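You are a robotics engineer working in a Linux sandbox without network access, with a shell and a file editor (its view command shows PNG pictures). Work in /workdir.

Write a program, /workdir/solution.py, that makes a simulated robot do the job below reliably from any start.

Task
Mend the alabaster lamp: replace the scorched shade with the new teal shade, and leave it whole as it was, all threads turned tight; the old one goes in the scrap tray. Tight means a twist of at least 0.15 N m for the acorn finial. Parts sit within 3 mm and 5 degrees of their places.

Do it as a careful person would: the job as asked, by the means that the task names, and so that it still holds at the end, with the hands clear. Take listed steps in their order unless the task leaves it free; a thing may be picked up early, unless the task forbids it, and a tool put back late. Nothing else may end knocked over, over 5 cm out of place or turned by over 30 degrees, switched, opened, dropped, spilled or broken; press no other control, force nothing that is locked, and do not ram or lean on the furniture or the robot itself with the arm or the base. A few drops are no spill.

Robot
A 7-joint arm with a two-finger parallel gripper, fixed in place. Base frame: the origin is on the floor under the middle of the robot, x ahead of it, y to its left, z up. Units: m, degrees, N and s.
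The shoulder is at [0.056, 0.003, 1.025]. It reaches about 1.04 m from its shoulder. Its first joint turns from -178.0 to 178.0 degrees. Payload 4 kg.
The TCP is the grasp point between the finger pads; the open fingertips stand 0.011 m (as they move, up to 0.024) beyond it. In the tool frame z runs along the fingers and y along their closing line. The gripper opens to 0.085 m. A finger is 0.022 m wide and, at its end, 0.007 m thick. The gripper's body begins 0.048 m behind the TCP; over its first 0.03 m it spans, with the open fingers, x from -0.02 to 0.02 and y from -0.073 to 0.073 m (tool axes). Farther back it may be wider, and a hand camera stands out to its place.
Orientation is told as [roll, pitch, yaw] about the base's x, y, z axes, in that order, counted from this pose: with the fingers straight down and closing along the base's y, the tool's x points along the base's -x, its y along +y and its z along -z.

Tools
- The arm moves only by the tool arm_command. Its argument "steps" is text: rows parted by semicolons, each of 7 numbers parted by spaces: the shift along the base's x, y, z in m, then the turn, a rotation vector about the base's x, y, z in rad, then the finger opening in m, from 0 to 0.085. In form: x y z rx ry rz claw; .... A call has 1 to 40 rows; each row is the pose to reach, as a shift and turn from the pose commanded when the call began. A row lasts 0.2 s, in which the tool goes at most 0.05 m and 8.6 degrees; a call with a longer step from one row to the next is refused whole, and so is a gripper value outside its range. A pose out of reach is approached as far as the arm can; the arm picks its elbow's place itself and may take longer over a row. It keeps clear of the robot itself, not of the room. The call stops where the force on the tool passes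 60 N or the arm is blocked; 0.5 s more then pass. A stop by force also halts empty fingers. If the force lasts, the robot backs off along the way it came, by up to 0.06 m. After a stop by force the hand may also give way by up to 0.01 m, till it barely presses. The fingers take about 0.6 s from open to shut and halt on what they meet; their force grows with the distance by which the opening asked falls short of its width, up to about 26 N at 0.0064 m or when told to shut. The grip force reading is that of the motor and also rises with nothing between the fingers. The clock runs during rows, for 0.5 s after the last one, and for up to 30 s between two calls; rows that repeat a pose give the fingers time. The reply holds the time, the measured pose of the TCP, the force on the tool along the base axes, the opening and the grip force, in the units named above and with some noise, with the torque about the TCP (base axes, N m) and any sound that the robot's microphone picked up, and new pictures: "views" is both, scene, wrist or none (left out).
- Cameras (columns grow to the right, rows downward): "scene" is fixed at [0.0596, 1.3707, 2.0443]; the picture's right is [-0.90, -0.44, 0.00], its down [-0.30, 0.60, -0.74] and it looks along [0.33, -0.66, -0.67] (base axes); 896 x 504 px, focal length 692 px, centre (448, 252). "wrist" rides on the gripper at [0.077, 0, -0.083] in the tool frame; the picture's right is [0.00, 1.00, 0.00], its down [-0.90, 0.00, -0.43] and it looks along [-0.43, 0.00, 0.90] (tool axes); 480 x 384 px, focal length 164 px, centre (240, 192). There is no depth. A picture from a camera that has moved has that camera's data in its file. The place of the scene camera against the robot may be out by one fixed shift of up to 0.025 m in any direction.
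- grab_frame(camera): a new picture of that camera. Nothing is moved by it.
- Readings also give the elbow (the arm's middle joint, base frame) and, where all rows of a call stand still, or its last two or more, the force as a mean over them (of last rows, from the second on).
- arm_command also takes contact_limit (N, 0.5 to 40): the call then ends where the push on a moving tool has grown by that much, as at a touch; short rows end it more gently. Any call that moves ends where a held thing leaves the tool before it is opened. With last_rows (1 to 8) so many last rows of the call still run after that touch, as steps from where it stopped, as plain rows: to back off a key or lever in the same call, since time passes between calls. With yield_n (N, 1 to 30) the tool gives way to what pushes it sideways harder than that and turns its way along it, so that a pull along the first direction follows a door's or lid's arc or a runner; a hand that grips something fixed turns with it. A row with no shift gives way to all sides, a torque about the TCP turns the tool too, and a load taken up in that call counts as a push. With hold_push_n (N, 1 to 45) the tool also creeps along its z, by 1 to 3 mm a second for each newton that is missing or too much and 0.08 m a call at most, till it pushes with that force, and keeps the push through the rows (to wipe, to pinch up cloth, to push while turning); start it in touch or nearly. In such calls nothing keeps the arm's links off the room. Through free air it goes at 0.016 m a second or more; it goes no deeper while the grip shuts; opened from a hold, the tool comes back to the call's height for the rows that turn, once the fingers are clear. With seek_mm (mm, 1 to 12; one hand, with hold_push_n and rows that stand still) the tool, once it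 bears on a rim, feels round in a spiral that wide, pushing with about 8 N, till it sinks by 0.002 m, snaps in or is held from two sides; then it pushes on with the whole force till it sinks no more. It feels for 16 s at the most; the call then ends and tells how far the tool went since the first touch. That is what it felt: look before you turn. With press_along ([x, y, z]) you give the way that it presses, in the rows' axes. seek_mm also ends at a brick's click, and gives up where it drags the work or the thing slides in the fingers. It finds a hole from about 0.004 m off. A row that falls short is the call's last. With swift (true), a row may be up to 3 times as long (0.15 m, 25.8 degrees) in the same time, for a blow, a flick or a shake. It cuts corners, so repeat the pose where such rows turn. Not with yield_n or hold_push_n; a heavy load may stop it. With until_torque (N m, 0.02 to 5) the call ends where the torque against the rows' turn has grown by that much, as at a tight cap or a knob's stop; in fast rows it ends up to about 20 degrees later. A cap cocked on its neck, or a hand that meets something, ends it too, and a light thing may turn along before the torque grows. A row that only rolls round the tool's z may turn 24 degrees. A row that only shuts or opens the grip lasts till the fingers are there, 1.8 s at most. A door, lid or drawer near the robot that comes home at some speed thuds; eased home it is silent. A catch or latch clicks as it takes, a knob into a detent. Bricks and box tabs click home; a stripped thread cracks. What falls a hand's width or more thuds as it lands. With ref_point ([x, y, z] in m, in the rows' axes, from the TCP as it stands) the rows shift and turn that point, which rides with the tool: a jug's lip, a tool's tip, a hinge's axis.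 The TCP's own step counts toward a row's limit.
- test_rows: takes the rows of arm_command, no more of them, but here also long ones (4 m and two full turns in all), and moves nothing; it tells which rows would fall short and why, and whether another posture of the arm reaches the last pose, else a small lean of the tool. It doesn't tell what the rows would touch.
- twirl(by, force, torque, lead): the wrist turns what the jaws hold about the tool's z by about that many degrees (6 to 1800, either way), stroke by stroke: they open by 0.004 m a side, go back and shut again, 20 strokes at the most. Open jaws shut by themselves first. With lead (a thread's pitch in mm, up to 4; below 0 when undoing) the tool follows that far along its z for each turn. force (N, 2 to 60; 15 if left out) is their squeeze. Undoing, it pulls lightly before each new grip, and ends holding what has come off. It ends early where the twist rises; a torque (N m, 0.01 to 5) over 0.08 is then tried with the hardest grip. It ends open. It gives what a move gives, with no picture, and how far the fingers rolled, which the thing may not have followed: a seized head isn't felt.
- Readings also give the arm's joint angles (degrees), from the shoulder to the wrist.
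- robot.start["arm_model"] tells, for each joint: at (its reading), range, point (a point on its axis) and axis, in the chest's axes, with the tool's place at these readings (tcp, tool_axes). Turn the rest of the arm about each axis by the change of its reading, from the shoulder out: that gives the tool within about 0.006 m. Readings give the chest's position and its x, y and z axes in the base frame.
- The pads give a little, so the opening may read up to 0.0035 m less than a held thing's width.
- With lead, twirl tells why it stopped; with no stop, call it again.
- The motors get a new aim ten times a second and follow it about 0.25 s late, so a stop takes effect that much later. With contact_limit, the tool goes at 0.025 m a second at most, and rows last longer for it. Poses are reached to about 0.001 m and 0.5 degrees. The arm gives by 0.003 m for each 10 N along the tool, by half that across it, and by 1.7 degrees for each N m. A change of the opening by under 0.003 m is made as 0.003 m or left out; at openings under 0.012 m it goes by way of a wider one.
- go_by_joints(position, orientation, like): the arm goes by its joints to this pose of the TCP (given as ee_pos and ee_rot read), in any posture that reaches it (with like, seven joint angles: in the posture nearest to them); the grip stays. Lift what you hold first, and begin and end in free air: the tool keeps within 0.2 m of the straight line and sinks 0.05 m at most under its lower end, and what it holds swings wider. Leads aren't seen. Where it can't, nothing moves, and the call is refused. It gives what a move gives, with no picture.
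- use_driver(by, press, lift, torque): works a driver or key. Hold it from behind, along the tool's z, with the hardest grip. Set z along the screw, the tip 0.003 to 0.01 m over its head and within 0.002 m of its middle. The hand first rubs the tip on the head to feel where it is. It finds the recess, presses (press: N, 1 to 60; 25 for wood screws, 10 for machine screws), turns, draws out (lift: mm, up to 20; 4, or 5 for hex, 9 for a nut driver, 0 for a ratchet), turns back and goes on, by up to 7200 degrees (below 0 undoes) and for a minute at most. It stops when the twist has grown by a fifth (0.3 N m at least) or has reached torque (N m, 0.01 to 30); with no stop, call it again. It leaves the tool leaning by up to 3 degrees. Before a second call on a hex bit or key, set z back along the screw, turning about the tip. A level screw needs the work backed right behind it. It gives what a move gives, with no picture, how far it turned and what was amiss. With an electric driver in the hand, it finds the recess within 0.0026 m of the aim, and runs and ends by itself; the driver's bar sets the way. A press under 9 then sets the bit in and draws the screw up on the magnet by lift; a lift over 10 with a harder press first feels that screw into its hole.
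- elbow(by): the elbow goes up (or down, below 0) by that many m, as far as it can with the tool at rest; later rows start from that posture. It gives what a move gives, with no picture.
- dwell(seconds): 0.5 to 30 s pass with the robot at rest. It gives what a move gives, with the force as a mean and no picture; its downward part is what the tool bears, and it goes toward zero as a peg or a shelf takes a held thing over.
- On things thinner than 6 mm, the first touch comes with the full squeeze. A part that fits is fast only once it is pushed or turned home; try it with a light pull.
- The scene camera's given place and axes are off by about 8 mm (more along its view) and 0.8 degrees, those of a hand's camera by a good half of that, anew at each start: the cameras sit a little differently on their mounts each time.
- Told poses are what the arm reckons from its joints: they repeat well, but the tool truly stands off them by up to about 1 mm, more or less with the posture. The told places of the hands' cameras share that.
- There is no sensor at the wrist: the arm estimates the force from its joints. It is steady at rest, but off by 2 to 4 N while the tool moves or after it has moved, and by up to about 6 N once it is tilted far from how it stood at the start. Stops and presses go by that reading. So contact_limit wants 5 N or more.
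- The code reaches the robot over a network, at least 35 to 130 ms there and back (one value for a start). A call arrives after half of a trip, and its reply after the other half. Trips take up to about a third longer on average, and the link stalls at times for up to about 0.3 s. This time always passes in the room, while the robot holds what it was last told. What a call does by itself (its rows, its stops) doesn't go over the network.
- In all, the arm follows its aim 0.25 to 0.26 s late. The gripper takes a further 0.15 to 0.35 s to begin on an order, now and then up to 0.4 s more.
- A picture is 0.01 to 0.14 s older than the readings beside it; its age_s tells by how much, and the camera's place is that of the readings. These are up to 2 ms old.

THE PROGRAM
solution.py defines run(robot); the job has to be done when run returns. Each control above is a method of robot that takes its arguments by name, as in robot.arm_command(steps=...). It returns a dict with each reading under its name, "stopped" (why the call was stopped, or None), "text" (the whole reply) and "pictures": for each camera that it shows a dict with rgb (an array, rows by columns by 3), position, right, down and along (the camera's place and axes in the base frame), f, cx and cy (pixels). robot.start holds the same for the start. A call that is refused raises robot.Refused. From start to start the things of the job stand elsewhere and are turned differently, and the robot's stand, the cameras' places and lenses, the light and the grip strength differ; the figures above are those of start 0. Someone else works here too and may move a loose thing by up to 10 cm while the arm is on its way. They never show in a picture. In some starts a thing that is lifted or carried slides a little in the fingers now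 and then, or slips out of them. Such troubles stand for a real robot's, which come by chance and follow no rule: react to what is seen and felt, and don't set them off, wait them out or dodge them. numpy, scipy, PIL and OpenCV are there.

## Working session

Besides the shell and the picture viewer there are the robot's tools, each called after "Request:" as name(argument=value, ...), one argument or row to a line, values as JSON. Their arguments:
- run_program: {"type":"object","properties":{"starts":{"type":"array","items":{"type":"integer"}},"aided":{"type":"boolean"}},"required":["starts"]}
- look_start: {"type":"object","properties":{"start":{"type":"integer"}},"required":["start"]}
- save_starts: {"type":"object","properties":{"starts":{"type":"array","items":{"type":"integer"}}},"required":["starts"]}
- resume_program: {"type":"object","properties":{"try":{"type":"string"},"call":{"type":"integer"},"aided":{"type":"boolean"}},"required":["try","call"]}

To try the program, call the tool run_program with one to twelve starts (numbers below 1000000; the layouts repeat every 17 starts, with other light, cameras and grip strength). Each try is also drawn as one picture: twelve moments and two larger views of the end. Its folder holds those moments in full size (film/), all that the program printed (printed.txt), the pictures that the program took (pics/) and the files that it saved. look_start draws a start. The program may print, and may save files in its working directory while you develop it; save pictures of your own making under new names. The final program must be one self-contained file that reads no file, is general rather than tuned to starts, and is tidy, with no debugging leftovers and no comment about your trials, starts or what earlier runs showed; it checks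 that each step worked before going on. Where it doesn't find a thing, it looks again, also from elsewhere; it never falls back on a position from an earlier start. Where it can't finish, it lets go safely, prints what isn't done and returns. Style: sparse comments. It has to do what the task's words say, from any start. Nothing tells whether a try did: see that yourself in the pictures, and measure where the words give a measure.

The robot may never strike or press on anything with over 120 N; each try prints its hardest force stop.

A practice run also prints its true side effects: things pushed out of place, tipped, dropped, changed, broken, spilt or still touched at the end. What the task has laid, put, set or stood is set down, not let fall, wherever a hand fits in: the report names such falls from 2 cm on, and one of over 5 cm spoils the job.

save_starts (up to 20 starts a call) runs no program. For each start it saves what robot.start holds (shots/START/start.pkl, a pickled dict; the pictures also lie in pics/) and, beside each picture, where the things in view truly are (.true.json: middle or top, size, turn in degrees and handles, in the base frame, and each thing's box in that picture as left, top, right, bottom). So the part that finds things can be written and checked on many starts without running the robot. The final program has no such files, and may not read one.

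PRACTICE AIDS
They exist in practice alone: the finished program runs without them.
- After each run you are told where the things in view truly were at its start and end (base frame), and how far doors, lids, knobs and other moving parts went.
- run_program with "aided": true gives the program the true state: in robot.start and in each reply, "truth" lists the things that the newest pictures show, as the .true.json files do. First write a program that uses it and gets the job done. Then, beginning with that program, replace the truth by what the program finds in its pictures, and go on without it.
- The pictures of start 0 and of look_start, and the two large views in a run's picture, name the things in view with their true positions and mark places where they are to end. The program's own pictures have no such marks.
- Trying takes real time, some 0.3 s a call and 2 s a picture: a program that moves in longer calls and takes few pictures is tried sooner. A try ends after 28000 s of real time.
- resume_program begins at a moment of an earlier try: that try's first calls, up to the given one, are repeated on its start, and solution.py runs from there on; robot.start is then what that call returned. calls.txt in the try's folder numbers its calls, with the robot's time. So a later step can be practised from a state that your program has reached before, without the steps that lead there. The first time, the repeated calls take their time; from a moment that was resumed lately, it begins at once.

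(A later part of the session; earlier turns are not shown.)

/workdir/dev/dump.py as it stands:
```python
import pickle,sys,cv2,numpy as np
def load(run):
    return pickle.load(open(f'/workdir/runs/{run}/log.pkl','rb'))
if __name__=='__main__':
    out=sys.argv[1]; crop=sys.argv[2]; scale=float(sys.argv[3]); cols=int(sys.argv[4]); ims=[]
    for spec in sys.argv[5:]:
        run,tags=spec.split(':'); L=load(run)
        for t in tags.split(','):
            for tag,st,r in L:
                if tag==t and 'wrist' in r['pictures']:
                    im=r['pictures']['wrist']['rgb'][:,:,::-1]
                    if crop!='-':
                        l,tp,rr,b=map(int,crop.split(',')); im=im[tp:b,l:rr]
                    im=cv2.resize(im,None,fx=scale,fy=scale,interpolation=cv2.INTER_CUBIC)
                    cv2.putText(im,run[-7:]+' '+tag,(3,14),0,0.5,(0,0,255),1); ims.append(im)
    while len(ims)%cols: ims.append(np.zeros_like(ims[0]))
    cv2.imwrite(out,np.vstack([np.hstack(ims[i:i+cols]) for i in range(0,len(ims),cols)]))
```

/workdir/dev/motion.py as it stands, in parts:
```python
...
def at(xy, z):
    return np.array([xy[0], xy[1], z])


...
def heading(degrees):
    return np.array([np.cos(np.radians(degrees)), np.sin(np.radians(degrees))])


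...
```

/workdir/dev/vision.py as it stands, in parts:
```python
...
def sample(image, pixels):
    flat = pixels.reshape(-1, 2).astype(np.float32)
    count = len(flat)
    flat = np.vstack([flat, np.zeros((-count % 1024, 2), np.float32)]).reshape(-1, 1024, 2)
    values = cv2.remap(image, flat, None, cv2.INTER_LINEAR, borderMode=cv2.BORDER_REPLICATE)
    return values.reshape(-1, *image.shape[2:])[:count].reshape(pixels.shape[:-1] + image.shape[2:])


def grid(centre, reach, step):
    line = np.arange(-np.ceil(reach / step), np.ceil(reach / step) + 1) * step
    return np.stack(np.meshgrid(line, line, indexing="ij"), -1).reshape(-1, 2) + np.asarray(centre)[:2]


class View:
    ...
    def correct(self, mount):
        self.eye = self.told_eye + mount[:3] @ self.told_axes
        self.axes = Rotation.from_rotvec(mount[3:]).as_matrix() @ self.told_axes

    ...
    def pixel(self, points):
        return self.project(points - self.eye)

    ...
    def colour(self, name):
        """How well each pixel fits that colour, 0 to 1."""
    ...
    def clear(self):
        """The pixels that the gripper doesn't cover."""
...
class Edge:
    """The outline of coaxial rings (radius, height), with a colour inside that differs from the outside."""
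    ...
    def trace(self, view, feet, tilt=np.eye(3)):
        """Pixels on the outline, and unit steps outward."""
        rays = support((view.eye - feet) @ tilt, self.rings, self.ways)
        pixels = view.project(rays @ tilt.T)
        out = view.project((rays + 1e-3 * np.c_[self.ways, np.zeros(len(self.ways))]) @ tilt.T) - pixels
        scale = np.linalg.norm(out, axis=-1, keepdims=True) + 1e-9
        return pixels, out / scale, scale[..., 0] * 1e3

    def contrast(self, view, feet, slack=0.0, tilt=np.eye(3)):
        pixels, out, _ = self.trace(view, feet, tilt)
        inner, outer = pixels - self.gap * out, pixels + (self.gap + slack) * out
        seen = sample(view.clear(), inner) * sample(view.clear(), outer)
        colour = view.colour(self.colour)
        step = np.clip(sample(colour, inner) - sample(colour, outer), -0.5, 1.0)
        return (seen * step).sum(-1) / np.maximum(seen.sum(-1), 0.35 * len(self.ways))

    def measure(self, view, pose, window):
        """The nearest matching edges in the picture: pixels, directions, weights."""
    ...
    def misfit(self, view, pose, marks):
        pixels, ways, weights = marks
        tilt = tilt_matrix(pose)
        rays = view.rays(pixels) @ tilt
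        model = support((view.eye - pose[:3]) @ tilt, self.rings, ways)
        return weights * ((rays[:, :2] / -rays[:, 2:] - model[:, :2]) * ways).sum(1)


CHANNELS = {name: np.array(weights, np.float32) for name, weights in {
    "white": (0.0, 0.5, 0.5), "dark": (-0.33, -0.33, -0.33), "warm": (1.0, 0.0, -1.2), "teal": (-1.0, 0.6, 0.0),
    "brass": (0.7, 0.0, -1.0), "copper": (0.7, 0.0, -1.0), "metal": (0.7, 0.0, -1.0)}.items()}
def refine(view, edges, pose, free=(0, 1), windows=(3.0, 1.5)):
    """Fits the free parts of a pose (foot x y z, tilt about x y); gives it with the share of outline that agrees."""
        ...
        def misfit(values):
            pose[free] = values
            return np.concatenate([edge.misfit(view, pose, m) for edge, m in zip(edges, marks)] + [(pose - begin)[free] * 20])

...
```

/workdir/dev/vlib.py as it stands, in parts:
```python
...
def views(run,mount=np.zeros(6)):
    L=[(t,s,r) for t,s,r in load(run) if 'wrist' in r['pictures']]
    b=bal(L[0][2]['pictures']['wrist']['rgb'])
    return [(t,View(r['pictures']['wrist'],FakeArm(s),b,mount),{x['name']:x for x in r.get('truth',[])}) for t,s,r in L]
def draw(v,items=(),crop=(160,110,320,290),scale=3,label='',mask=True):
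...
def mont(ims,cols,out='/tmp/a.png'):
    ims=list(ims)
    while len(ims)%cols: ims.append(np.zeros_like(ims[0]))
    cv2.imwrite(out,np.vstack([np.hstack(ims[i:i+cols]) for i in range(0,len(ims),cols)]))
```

View /tmp/a.png

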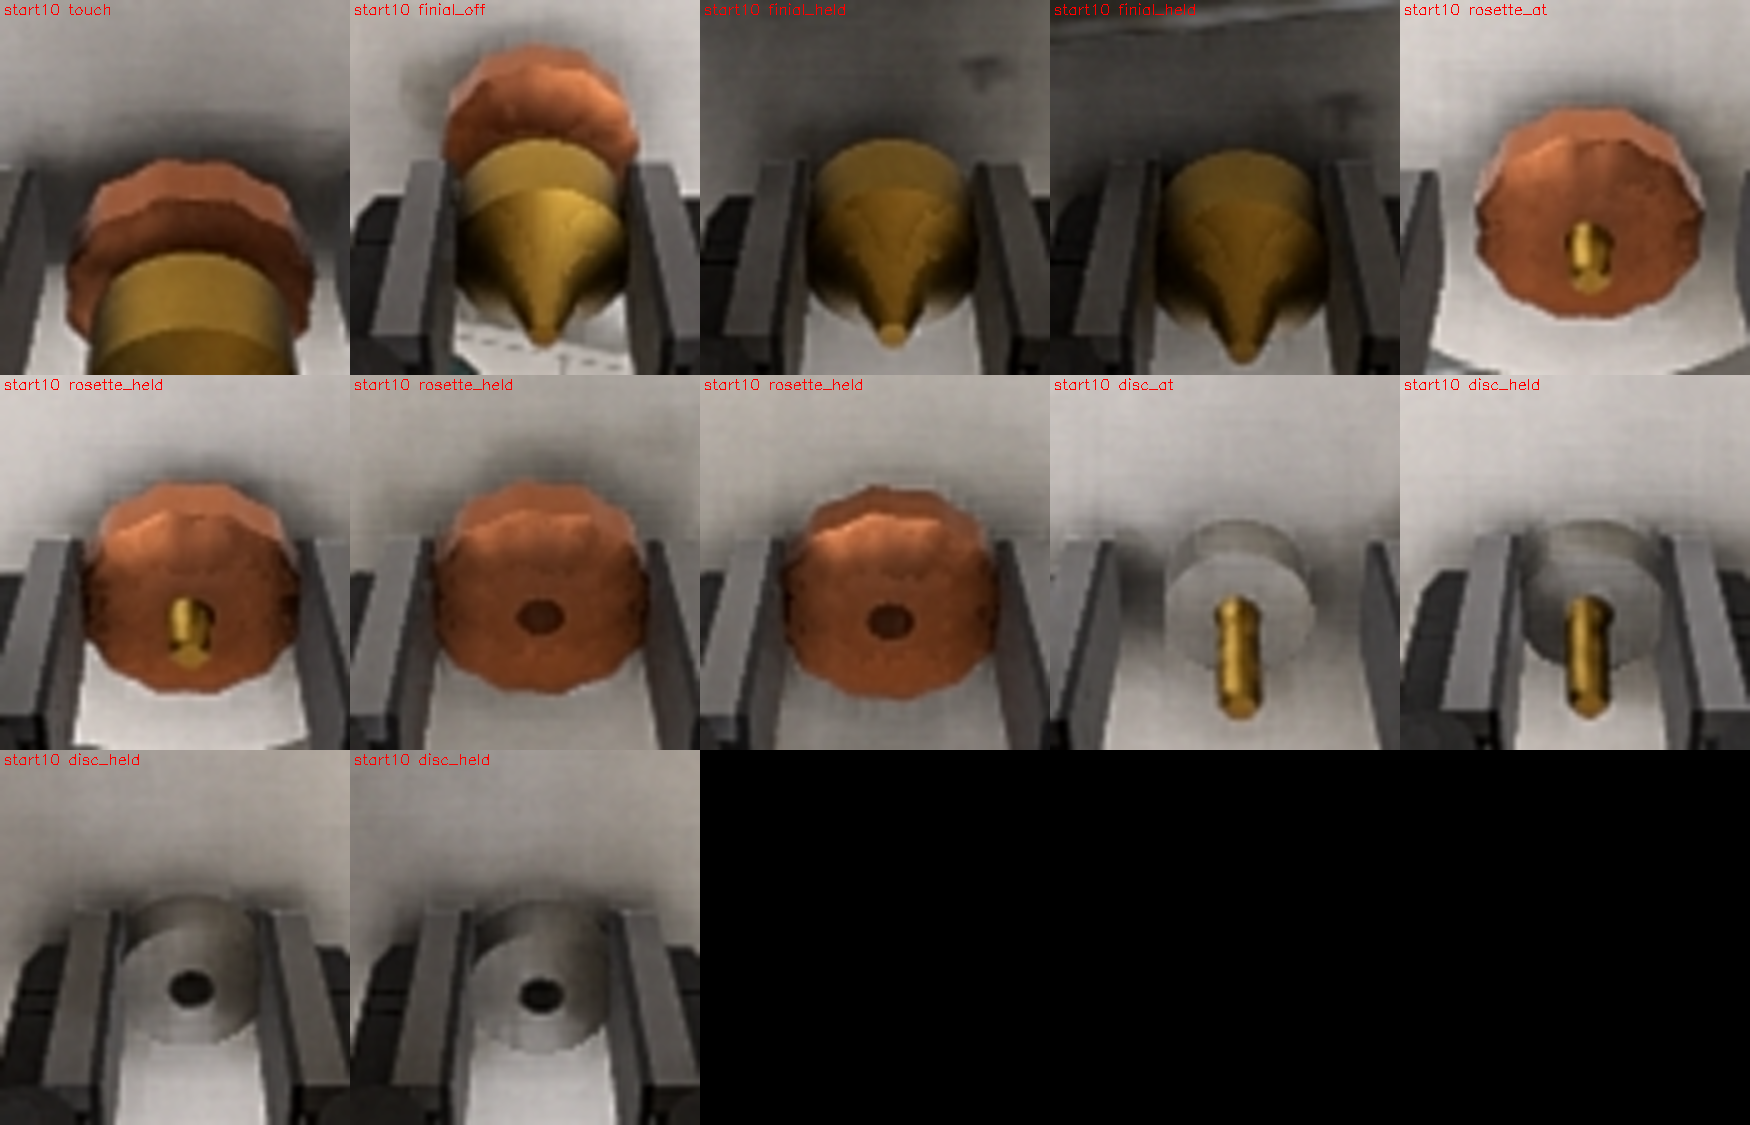

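```bash
cd /workdir/dev; cat > t2.py <<'E'
from vlib import *
PLATE=Edge([(0.049,0),(0.049,0.003)],'white',72)
RUNS=['012_start6','012_start2','012_start15','012_start10']
def calib(cal,L,z=0.93):
    poses=[]
    for v in cal:
        g=grid(L,0.012,0.001); feet=np.c_[g,np.full(len(g),z)]
        p,q=refine(v,[PLATE],feet[np.argmax(PLATE.contrast(v,feet,slack=1))],free=(0,1,2),windows=(4,3,1.5)); poses.append(p)
    marks=[PLATE.measure(v,p,1.5) for v,p in zip(cal,poses)]
    def res(x):
        out=[]
        for k,(v,m) in enumerate(zip(cal,marks)):
            v.correct(x[:6]); out.append(PLATE.misfit(v,np.r_[at(x[6:8],z)+x[9+3*k:12+3*k],0,0],m)+x[8])
        return np.concatenate(out+[x[:3]/0.005*0.3,x[3:6]/0.008*0.3,x[8:9]*3,x[9:]/0.0003*0.3])
    n=len(cal)
    f=least_squares(res,np.r_[np.zeros(6),L,0,np.zeros(3*n)],loss='soft_l1',f_scale=0.3,x_scale=[1e-3]*3+[5e-3]*3+[1e-3]*2+[.3]+[1e-3]*3*n); r=res(f.x); v=cal[-1]
    print('  ',np.round(f.x[:3]*1000,1),np.round(np.degrees(f.x[3:6]),2),np.round((f.x[6:8]-L)*1000,2),np.round(f.x[8],2),'mad',np.median(abs(r)).round(3),'eye',np.round((v.eye-v.tcp)@v.tool*1000,1),np.abs(f.x[9:]).reshape(-1,3).max(0).round(4))
    return f.x[:6]
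if __name__=='__main__':
  mounts={}
  for run in RUNS:
    V=views(run); L=np.array(V[1][2]['acorn finial']['centre'][:2])
    mounts[run]=calib([v for t,v,T in V if t in('cal','touch')],L)
  pickle.dump(mounts,open('mounts.pkl','wb'))
  def shape(tags,make,x0,z,ref=PLATE,refz=0.93,runs=RUNS,last=False):
    for run in runs:
        V=views(run,mounts[run]); L=np.array(V[1][2]['acorn finial']['centre'][:2]); data=[]; seen=set()
        for t,v,T in V:
            if t in tags and (t not in seen or t=='cal'):
                seen.add(t); p,q=refine(v,[ref],at(L,refz),windows=(3,1.5)); p[2]=z; data.append((v,p))
        x=np.array(x0)
        for w in (2.5,1.5):
            e=make(x); marks=[e.measure(v,p,w) for v,p in data]
            res=lambda y: np.concatenate([make(y).misfit(v,p,m) for (v,p),m in zip(data,marks)])
            f=least_squares(res,x,loss='cauchy',f_scale=0.3,x_scale=1e-3); x=f.x
        offs=[np.round(((refine(v,[make(x)],p,windows=(2,1.5))[0]-p)[:3]@v.tool)[:2]*1000,1).tolist() for v,p in data]
        print('    ',run,np.round(x*1000,2),np.median(abs(f.fun)).round(2),offs)
  print('rosette'); shape(('rosette_on','rosette_at','rosette_held'),lambda x:Edge([(x[0],0),(x[0],x[1])],'copper'),[0.016,0.009],0.942)
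  print('hole'); 
  print('skirt'); shape(('cal','rosette_on'),lambda x:Edge([(x[0],0),(0.045,0.104)],'dark',72),[0.083],0.826)
E
python3 t2.py
```

```text
   [ 1.4 -0.6  6.1] [ 0.18 -0.02 -0.03] [0.41 0.81] -0.01 mad 0.134 eye [ 75.    0.1 -77.3] [0.0038 0.0005 0.003 ]
   [ 1.2 -3.   1.7] [ 0.24 -0.38 -0.12] [ 0.3 -0.9] -0.01 mad 0.172 eye [ 79.2   2.2 -80.1] [0.0002 0.0001 0.0008]
   [ 1.5 -2.7 -2.6] [ 0.27  0.03 -0.07] [-0.17  0.34] 0.04 mad 0.189 eye [ 81.1   0.4 -83.9] [0.0003 0.0002 0.001 ]
   [-2.  -3.3  4.3] [-0.2   0.14  0.01] [0.3  0.21] -0.03 mad 0.12 eye [ 78.5  -2.2 -77.7] [0.0042 0.0016 0.0043]
rosette
     012_start6 [16.79  6.39] 0.29 [[-0.2, 0.1], [0.2, 0.2], [0.3, -0.3]]
     012_start2 [16.42  6.21] 0.3 [[-0.2, 0.1], [0.3, -0.0], [0.2, -0.6]]
     012_start15 [16.7   5.74] 0.3 [[-0.3, 0.2], [0.3, 0.1], [0.1, 0.4]]
     012_start10 [16.68  6.7 ] 0.31 [[-0.1, 0.0], [0.2, -0.1], [0.2, 0.2]]
hole
skirt
     012_start6 [82.83] 0.31 [[-0.4, -0.1], [-0.3, -0.0], [-0.2, 0.2], [-0.0, 0.1], [-0.2, 0.0], [-0.1, 0.2]]
     012_start2 [82.29] 0.35 [[-0.6, -0.2], [0.1, 0.3], [0.0, 0.3], [-0.3, 0.4], [-0.5, -0.1], [-0.1, -0.1]]
     012_start15 [82.33] 0.3 [[-0.7, -0.0], [-0.0, 0.4], [-0.2, -0.0], [-0.1, 0.4], [-0.3, -0.0], [-0.2, -0.1]]
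     012_start10 [82.7] 0.33 [[-0.3, -0.0], [-0.1, 0.1], [-0.3, 0.4], [0.0, 0.4], [-0.4, 0.1], [-0.3, 0.3]]
```

```bash
cd /workdir/dev; cat >> vision.py <<'E'


def search(view, edges, places, z, slack=0.5):
    """The place at which these outlines show best, and their mean contrast there."""
    feet = np.c_[places, np.full(len(places), z)]
    scores = np.concatenate([np.mean([edge.contrast(view, part, slack) for edge in edges], 0)
                             for part in np.array_split(feet, len(feet) // 4000 + 1)])
    return feet[np.argmax(scores)], scores.max()


def calibrate(views, poses, edge, foot, height_known):
    """Finds how the camera really sits on the hand from views of one outline; gives that and the outline's foot."""
    marks = [edge.measure(view, pose, 1.5) for view, pose in zip(views, poses)]
    spread = np.r_[[0.005] * 3, [0.008] * 3, 1.0, 1.0, 1e-5 if height_known else 1.0, [0.0003] * 3 * len(views)]

    def misfit(x):
        parts = [0.3 * x / spread]
        for view, mark, play in zip(views, marks, x[9:].reshape(-1, 3)):
            view.correct(x[:6])
            parts.append(edge.misfit(view, np.r_[foot + x[6:9] + play, 0, 0], mark))
        return np.concatenate(parts)

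    def loss(z):
        soft, root = np.arange(len(z)) >= len(spread), np.sqrt(1 + z)
        return np.where(soft, [2 * (root - 1), 1 / root, -0.5 / root ** 3], [z, np.ones_like(z), np.zeros_like(z)])

    x = least_squares(misfit, np.zeros(len(spread)), loss=loss, f_scale=0.3, x_scale=np.minimum(spread, 0.005)).x
    return x[:6], foot + x[6:9], np.median(abs(misfit(x)[len(spread):]))
E
cat > t3.py <<'E'
from vlib import *
import time
PLATE=Edge([(0.049,0),(0.049,0.003)],'white',72)
RUNS=['012_start6','012_start2','012_start15','012_start10']
mounts={}
for run in RUNS:
    t0=time.time(); V=views(run); L=np.array(V[1][2]['acorn finial']['centre'][:2])
    cal=[v for t,v,T in V if t=='cal']; touch=[v for t,v,T in V if t=='touch']
    poses=[refine(v,[PLATE],search(v,[PLATE],grid(L,0.012,0.001),0.93,1)[0],free=(0,1,2),windows=(4,3,1.5))[0] for v in cal]
    m,foot,mad=calibrate(cal,poses,PLATE,at(L,0.93),False); print(np.round((foot-at(L,0.93))*1000,1),end=' ')
    m,foot,mad=calibrate(cal,poses,PLATE,at(foot,0.93),True); touch[0].correct(m)
    m,foot,mad=calibrate(cal+touch,[np.r_[foot,0,0]]*6,PLATE,at(foot,0.93),True); v=cal[-1]
    print(np.round(m[:3]*1000,1),np.round(np.degrees(m[3:]),2),np.round((foot-at(L,0.93))*1000,2),round(mad,3),'eye',np.round((v.eye-v.tcp)@v.tool*1000,1),round(time.time()-t0,1))
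    mounts[run]=m
pickle.dump(mounts,open('mounts.pkl','wb'))
def shape(tags,make,x0,who,runs=RUNS,dz=0):
    for run in runs:
        V=views(run,mounts[run]); data=[]
        for t,v,T in V:
            k=[x for n,x in T.items() if who in n and 'centre' in x]
            if t in tags and k and k[0].get('tilt',0)<2:
                c=np.array(k[0]['centre']); c[2]+=dz; data.append((v,np.r_[c,0,0],np.r_[c,0,0]))
        x=np.array(x0); n=len(x)
        if not data: continue
        for w in (3,2,1.5):
            marks=[[e.measure(v,p,w) for e in make(x)] for v,p,_ in data]
            def res(y):
                E=make(y[:n]); return np.concatenate([e.misfit(v,np.r_[y[n+2*i:n+2*i+2],p[2:]],mm) for i,((v,p,_),m) in enumerate(zip(data,marks)) for e,mm in zip(E,m)])
            f=least_squares(res,np.r_[x,np.concatenate([p[:2] for v,p,_ in data])],loss='cauchy',f_scale=0.3,x_scale=1e-3); x=f.x[:n]
            for i,(v,p,_) in enumerate(data): p[:2]=f.x[n+2*i:n+2*i+2]
        print('    ',run[9:],np.round(x*1000,2),np.median(abs(f.fun)).round(2),[np.round(((p-p0)[:3]@v.tool)[:2]*1000,1).tolist() for v,p,p0 in data])
print('finial'); shape(('finial_parked','finial_table','finial_held'),lambda x:[Edge([(x[0],0),(x[0],x[1])],'brass')],[0.013,0.012],'finial',RUNS[:2]+RUNS[3:],-0.015)
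print('saddle'); shape(('stud',),lambda x:[Edge([(x[0],-0.002),(x[0],0)],'brass')],[0.012],'lamp base',RUNS,0.07)
print('hub'); shape(('scorched_on','scorched_at','teal_pre','teal_at','teal_on'),lambda x:[Edge([(x[0],0.094),(x[0],0.104)],'brass')],[0.011],'teal',RUNS,-0.052)
print('rim'); shape(('teal_pre','teal_at','teal_on'),lambda x:[Edge([(x[0],0.101),(x[0],0.104)],'warm',72)],[0.052],'teal',RUNS,-0.052)
print('hole'); shape(('disc_table','disc_held','disc_parked','disc_hover'),lambda x:[Edge([(x[0],0.012)],'dark',16),PLATE],[0.0035],'disc',RUNS[:2],-0.006)
E
python3 t3.py
```

```text
[0.3 0.8 6.3] [1.9 8.9 8.3] [-2.12  0.14  0.1 ] [0.07 0.72 0.  ] 0.235 eye [ 65.7   0.9 -79. ] 0.7
[ 0.3 -0.9  3. ] [ 1.6 -3.3  2. ] [ 0.31 -0.3  -0.12] [ 0.31 -0.85  0.  ] 0.178 eye [ 79.3   2.3 -79.5] 0.7
[-0.2  0.3  2.9] [ 1.8 -2.5 -2.9] [0.21 0.1  0.03] [-0.16  0.33  0.  ] 0.189 eye [ 80.5   1.  -84.2] 0.5
[0.2 0.2 5.7] [-2.9 -3.7  4.5] [-0.11 -0.06 -0.07] [0.11 0.14 0.  ] 0.11 eye [ 79.   -2.8 -77.3] 0.6
finial
     6 [12.55  6.43] 0.26 [[-5.0, 3.0], [-5.6, -0.3], [-5.8, -0.4], [-6.4, -0.6], [-5.5, -3.0]]
     2 [12.08 13.79] 0.16 [[0.1, -0.8], [-0.5, -0.3], [0.0, -0.0], [0.1, 0.1], [0.4, -0.9]]
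     10 [12.52 13.81] 0.14 [[-0.6, -0.8], [-2.4, -1.1], [-2.1, -0.7], [-1.7, -0.4], [-1.1, 0.4]]
saddle
     6 [11.15] 0.1 [[-0.8, -0.1], [-1.6, -0.8]]
     2 [10.97] 0.12 [[-0.1, 0.8], [1.2, 1.2]]
     15 [11.18] 0.13 [[1.1, -0.4], [0.5, -0.4]]
     10 [12.45] 0.21 [[0.6, -0.1], [0.5, -0.2]]
hub
     6 [11.63] 0.14 [[-83.5, -655.2], [-119.8, -211.3], [-4.7, -0.8], [-2.7, -0.3], [-1.3, -0.9]]
     2 [10.55] 0.28 [[333513742030.9, 62753754602.1], [-191432466880.2, 147965202906.8], [-0.4, -0.7], [0.3, -0.2], [-2.8, 0.4], [-1.3, -0.4], [0.4, 0.8]]
     15 [11.36] 0.24 [[-232611.0, 107082.6], [443915.1, -123983.8], [-1.3, -0.4], [-0.4, -0.2], [1.3, -0.2]]
     10 [11.6] 0.14 [[22112.6, 19524.4], [-78765.0, -46603.1], [0.8, -1.1], [2.1, -0.8]]
rim
     6 [51.68] 0.25 [[0.2, -0.8], [-0.7, -0.5], [1.7, -0.6]]
     2 [51.07] 0.17 [[3.7, -0.1], [3.3, -0.2], [6.2, 0.4], [4.1, 0.5], [3.6, -0.0]]
     15 [51.46] 0.31 [[5.1, -0.1], [3.8, 0.5], [6.0, 0.4]]
     10 [51.51] 0.17 [[6.7, -1.1], [3.9, 0.1]]
hole
     6 [3.84] 0.26 [[-0.1, 0.0], [-5.6, 0.1], [-2.5, 0.2], [-2.4, 0.4], [-2.1, 1.2], [1.1, 0.6], [0.6, -0.5]]
     2 [2.96] 0.31 [[-0.9, 0.3], [1.0, -0.7], [0.8, -0.0], [0.7, -0.0], [0.6, -0.2], [-0.1, -0.3], [-0.6, 1.0]]
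```

```bash
cd /workdir/dev; cat > t4.py <<'E'
from vlib import *
PLATE=Edge([(0.049,0),(0.049,0.003)],'white',72)
RUNS=['012_start6','012_start2','012_start15','012_start10']
mounts={}; ims=[]
for run in RUNS:
    V=views(run); L=np.array(V[1][2]['acorn finial']['centre'][:2])
    cal=[v for t,v,T in V if t=='cal']; touch=[v for t,v,T in V if t=='touch'][0]
    poses=[refine(v,[PLATE],search(v,[PLATE],grid(L,0.012,0.001),0.93,1)[0],free=(0,1,2),windows=(4,3,1.5))[0] for v in cal]
    m,foot,mad=calibrate(cal,poses,PLATE,at(L,0.93),True); touch.correct(m); mounts[run]=m; v=cal[-1]
    print(np.round(m[:3]*1000,1),np.round(np.degrees(m[3:]),2),np.round((foot-at(L,0.93))*1000,2),round(mad,3),'eye',np.round((v.eye-v.tcp)@v.tool*1000,1))
    if run in RUNS[::3]: ims.append(draw(touch,[(PLATE.trace(touch,foot)[0],(0,255,0)),(PLATE.measure(touch,np.r_[foot,0,0],1.5)[0],(0,0,255))],crop=(160,130,320,280),scale=3.6))
pickle.dump(mounts,open('mounts.pkl','wb'))
RIM=Edge([(0.0515,0.101),(0.0515,0.104)],'warm',72); HUB=Edge([(0.011,0.094),(0.011,0.104)],'brass')
for run,tags in (('012_start10',('teal_pre','teal_at')),('012_start2',('teal_on','teal_at'))):
    for tag in tags:
        t,v,T=[x for x in views(run,mounts[run]) if x[0]==tag][-1]; c=np.array(T['new teal shade']['centre'])-[0,0,0.052]
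        p,q=refine(v,[HUB],c)
        ims.append(draw(v,[(RIM.trace(v,p[:3])[0],(0,255,0)),(HUB.trace(v,p[:3])[0],(0,255,0)),(RIM.measure(v,p,3)[0],(0,0,255))],crop=(160,130,320,280),scale=3.6,label=tag))
mont(ims,3)
E
python3 t4.py
```

```text
[ 1.1 -1.3  6.3] [ 0.36 -0.07 -0.02] [0.29 0.77 0.  ] 0.126 eye [ 75.7   0.1 -76.4]
[ 1.3 -2.7  1.9] [ 0.13 -0.37 -0.16] [ 0.34 -0.9   0.  ] 0.17 eye [ 78.9   2.  -79.8]
[ 1.3 -2.8 -2.6] [ 0.27 -0.01 -0.11] [-0.18  0.3   0.  ] 0.202 eye [ 80.6   0.5 -83.8]
[-2.3 -3.8  4.6] [-0.07  0.06 -0.01] [0.21 0.16 0.  ] 0.114 eye [ 79.1  -2.3 -77.1]
```

View /tmp/a.png

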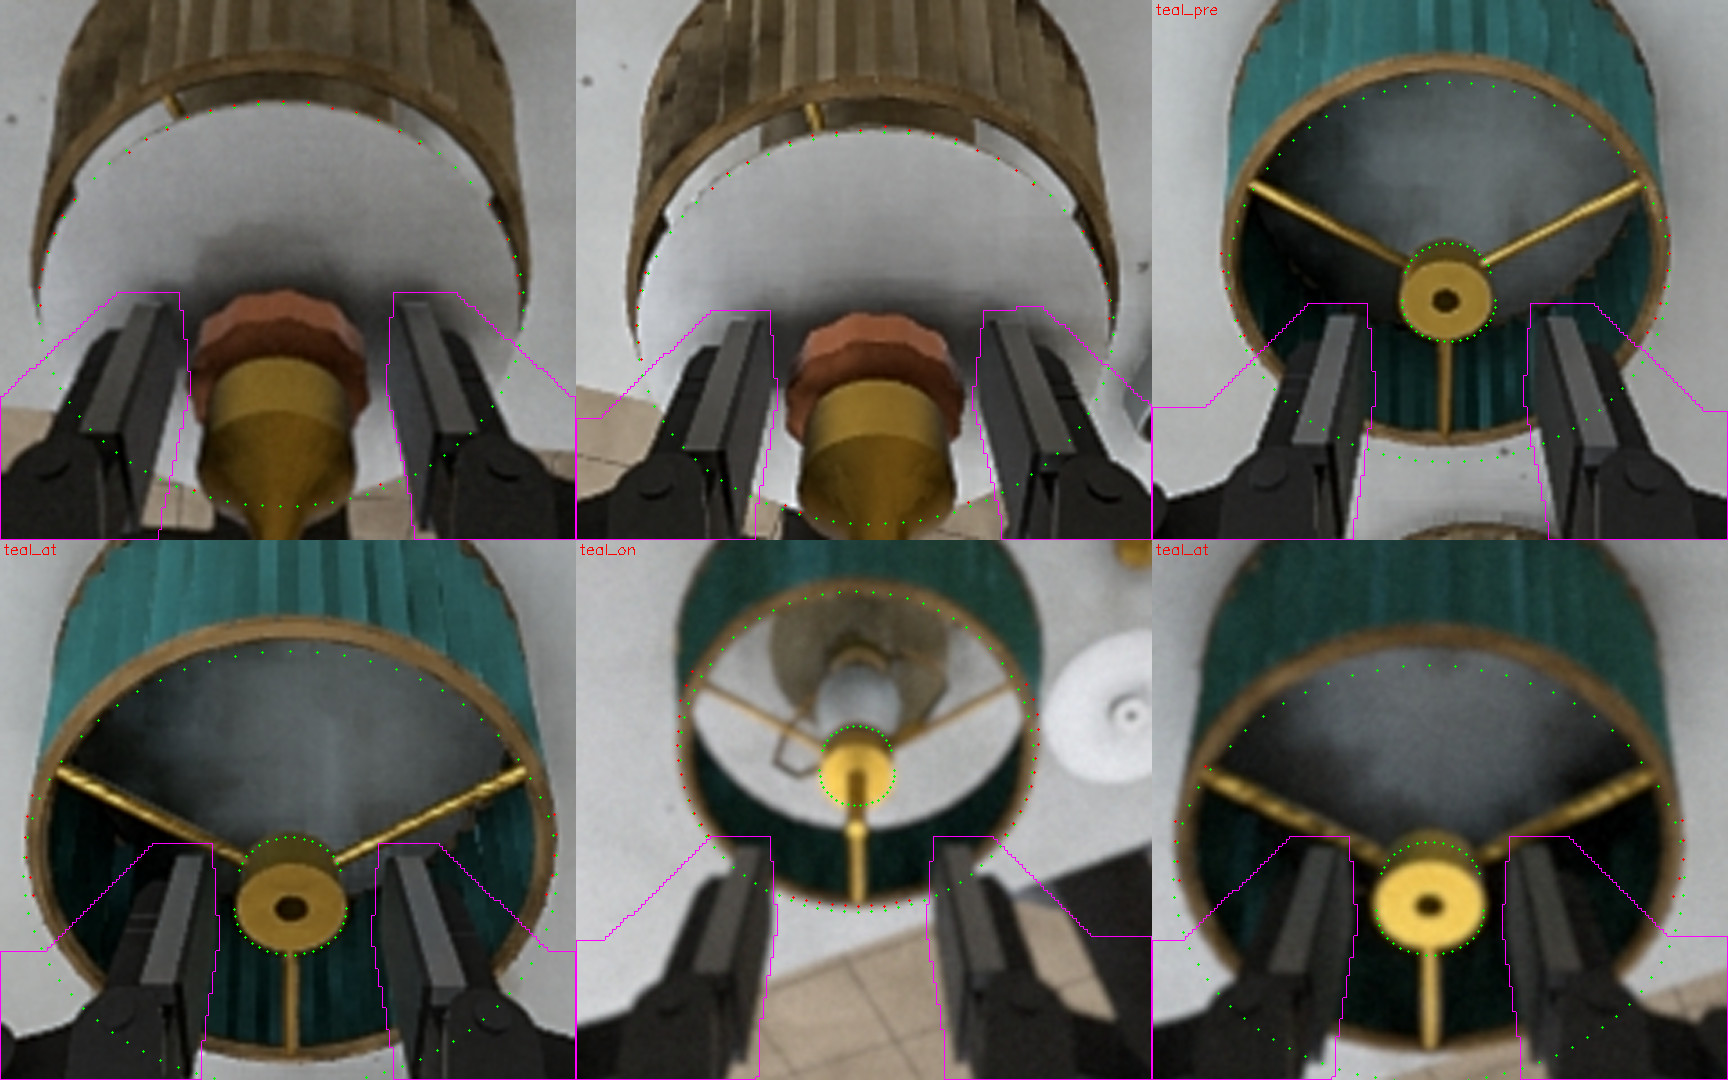

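```bash
cd /workdir/dev; cat > t5.py <<'E'
from vlib import *
RUNS=['012_start6','012_start2','012_start15','012_start10']
mounts=pickle.load(open('mounts.pkl','rb'))
HUB=Edge([(0.0113,0.094),(0.0113,0.104)],'brass'); HOLE=Edge([(0.0035,0.104)],'dark',16)
CHANNELS['cool']=-CHANNELS['warm']
def data(run,tags,who):
    out=[]
    for t,v,T in views(run,mounts[run]):
        k=[x for n,x in T.items() if who in n and 'centre' in x]
        if t in tags and k and k[0]['tilt']<2:
            c=np.array(k[0]['centre'])-[0,0,0.052]; p,q=refine(v,[HUB],c); h,_=refine(v,[HOLE],p)
            out.append((v,p)); 
            if t!='teal_on' and who=='teal': print('  hole-hub',np.round(((h-p)[:3]@v.tool)[:2]*1000,1),np.round(((c-p[:3])@v.tool)[:2]*1000,1),end='')
    print(); return out
def fit(D,make,x):
    x=np.array(x)
    for w in (3,2,1.5):
        marks=[make(x).measure(v,p,w) for v,p in D]
        f=least_squares(lambda y:np.concatenate([make(y).misfit(v,p,m) for (v,p),m in zip(D,marks)]),x,loss='cauchy',f_scale=0.3,x_scale=1e-3); x=f.x
    return np.round(x*1000,1),np.median(abs(f.fun)).round(2)
for run in RUNS:
    D=data(run,('teal_pre','teal_at','teal_on') if run in RUNS[:2] else ('teal_pre','teal_at'),'teal')
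    print(run,'outer',fit(D,lambda x:Edge([(x[0],x[1]-0.002),(x[0],x[1])],'warm',72),[0.0525,0.097]),'inner',fit(D,lambda x:Edge([(x[0],x[1])],'cool',72),[0.049,0.096]),'skirt',fit(D,lambda x:Edge([(x[0],0),(0.052,0.096)],'dark',72),[0.083]))
def stat(v,P,r,z):
    pts=np.array([at(P[:2]+rr*heading(a),z) for rr in np.atleast_1d(r) for a in range(0,360,20)]); px=v.pixel(pts); ok=sample(v.clear(),px)>0.5
    c=np.log(sample(cv2.GaussianBlur(v.rgb,(0,0),0.6),px)[ok]+6); return np.c_[c[:,0]-c[:,2],c[:,0]-c[:,1],sample(v.colour('light'),px)[ok]]
S={}
for run in RUNS:
    for t,v,T in views(run,mounts[run]):
        g=lambda n:np.array([x for k,x in T.items() if n in k][0]['centre'])
        try:
            if t in('finial_parked','finial_held'): S.setdefault(t,[]).append(stat(v,g('finial'),[0.004,0.008],g('finial')[2]))
            if t in('rosette_parked','rosette_held'): S.setdefault(t,[]).append(stat(v,g('rosette'),[0.007,0.012],g('rosette')[2]+0.003))
            if t=='disc_parked': S.setdefault(t,[]).append(stat(v,g('disc'),[0.03,0.043],0.743)); S.setdefault('table',[]).append(stat(v,g('disc'),[0.055,0.06],0.74))
            if t=='stud': S.setdefault('saddle',[]).append(stat(v,g('lamp base'),[0.008],0.92))
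            if t in('teal_pre','scorched_on'): S.setdefault('hub',[]).append(stat(v,g(t[:4]),[0.007],g(t[:4])[2]+0.052)); S.setdefault('rim',[]).append(stat(v,g(t[:4]),[0.051],g(t[:4])[2]+0.045))
        except Exception as e: pass
for k,x in S.items(): print(k,np.percentile(np.vstack(x),[10,50,90],0).T.round(2).tolist())
E
python3 t5.py
```

```text
  hole-hub [1.2 0.5] [0.8 1.1]  hole-hub [0.7 0.6] [0.  1.1]
012_start6 outer (array([55.4, 94.2]), np.float64(0.37)) inner (array([51.3, 92.6]), np.float64(0.3)) skirt (array([82.5]), np.float64(0.4))
  hole-hub [0.4 0.7] [-0.1  1.4]  hole-hub [0.1 0.2] [-0.2  0.4]  hole-hub [ 1.2 -0.4] [1.8 0.2]  hole-hub [ 1.  -1.2] [ 0.4 -0.5]
012_start2 outer (array([55.7, 92.3]), np.float64(0.43)) inner (array([51.5, 91.1]), np.float64(0.36)) skirt (array([82.6]), np.float64(0.46))
  hole-hub [0.  0.5] [1.1 0.5]  hole-hub [-0.4  0.8] [0.1 0.5]
012_start15 outer (array([55.3, 93.9]), np.float64(0.37)) inner (array([51. , 92.5]), np.float64(0.3)) skirt (array([82.2]), np.float64(0.56))
  hole-hub [ 0.9 -0. ] [-0.6  0.9]  hole-hub [0.2 0.1] [-2.   0.5]
012_start10 outer (array([55.4, 94.6]), np.float64(0.36)) inner (array([51.5, 92.4]), np.float64(0.36)) skirt (array([82.5]), np.float64(0.42))
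finial_held [[1.09, 1.48, 1.65], [0.26, 0.33, 0.36], [-1.78, -0.9, -0.64]]
finial_parked [[0.96, 1.41, 1.53], [0.25, 0.3, 0.33], [-0.84, -0.73, -0.57]]
rosette_held [[0.96, 1.09, 1.22], [0.51, 0.55, 0.59], [-1.43, -1.23, -0.97]]
rosette_parked [[0.92, 0.99, 1.07], [0.5, 0.53, 0.56], [-1.02, -0.89, -0.65]]
disc_parked [[-0.02, -0.0, 0.02], [-0.01, 0.0, 0.01], [0.03, 0.1, 0.18]]
table [[-0.01, 0.0, 0.02], [-0.01, -0.0, 0.01], [-0.25, -0.04, 0.03]]
hub [[0.97, 1.06, 1.16], [0.18, 0.23, 0.26], [-0.67, -0.43, 0.04]]
rim [[0.13, 0.51, 0.66], [0.05, 0.17, 0.22], [-1.17, -0.8, -0.49]]
saddle [[0.88, 1.03, 1.13], [0.19, 0.21, 0.24], [-0.49, -0.23, 0.02]]
```

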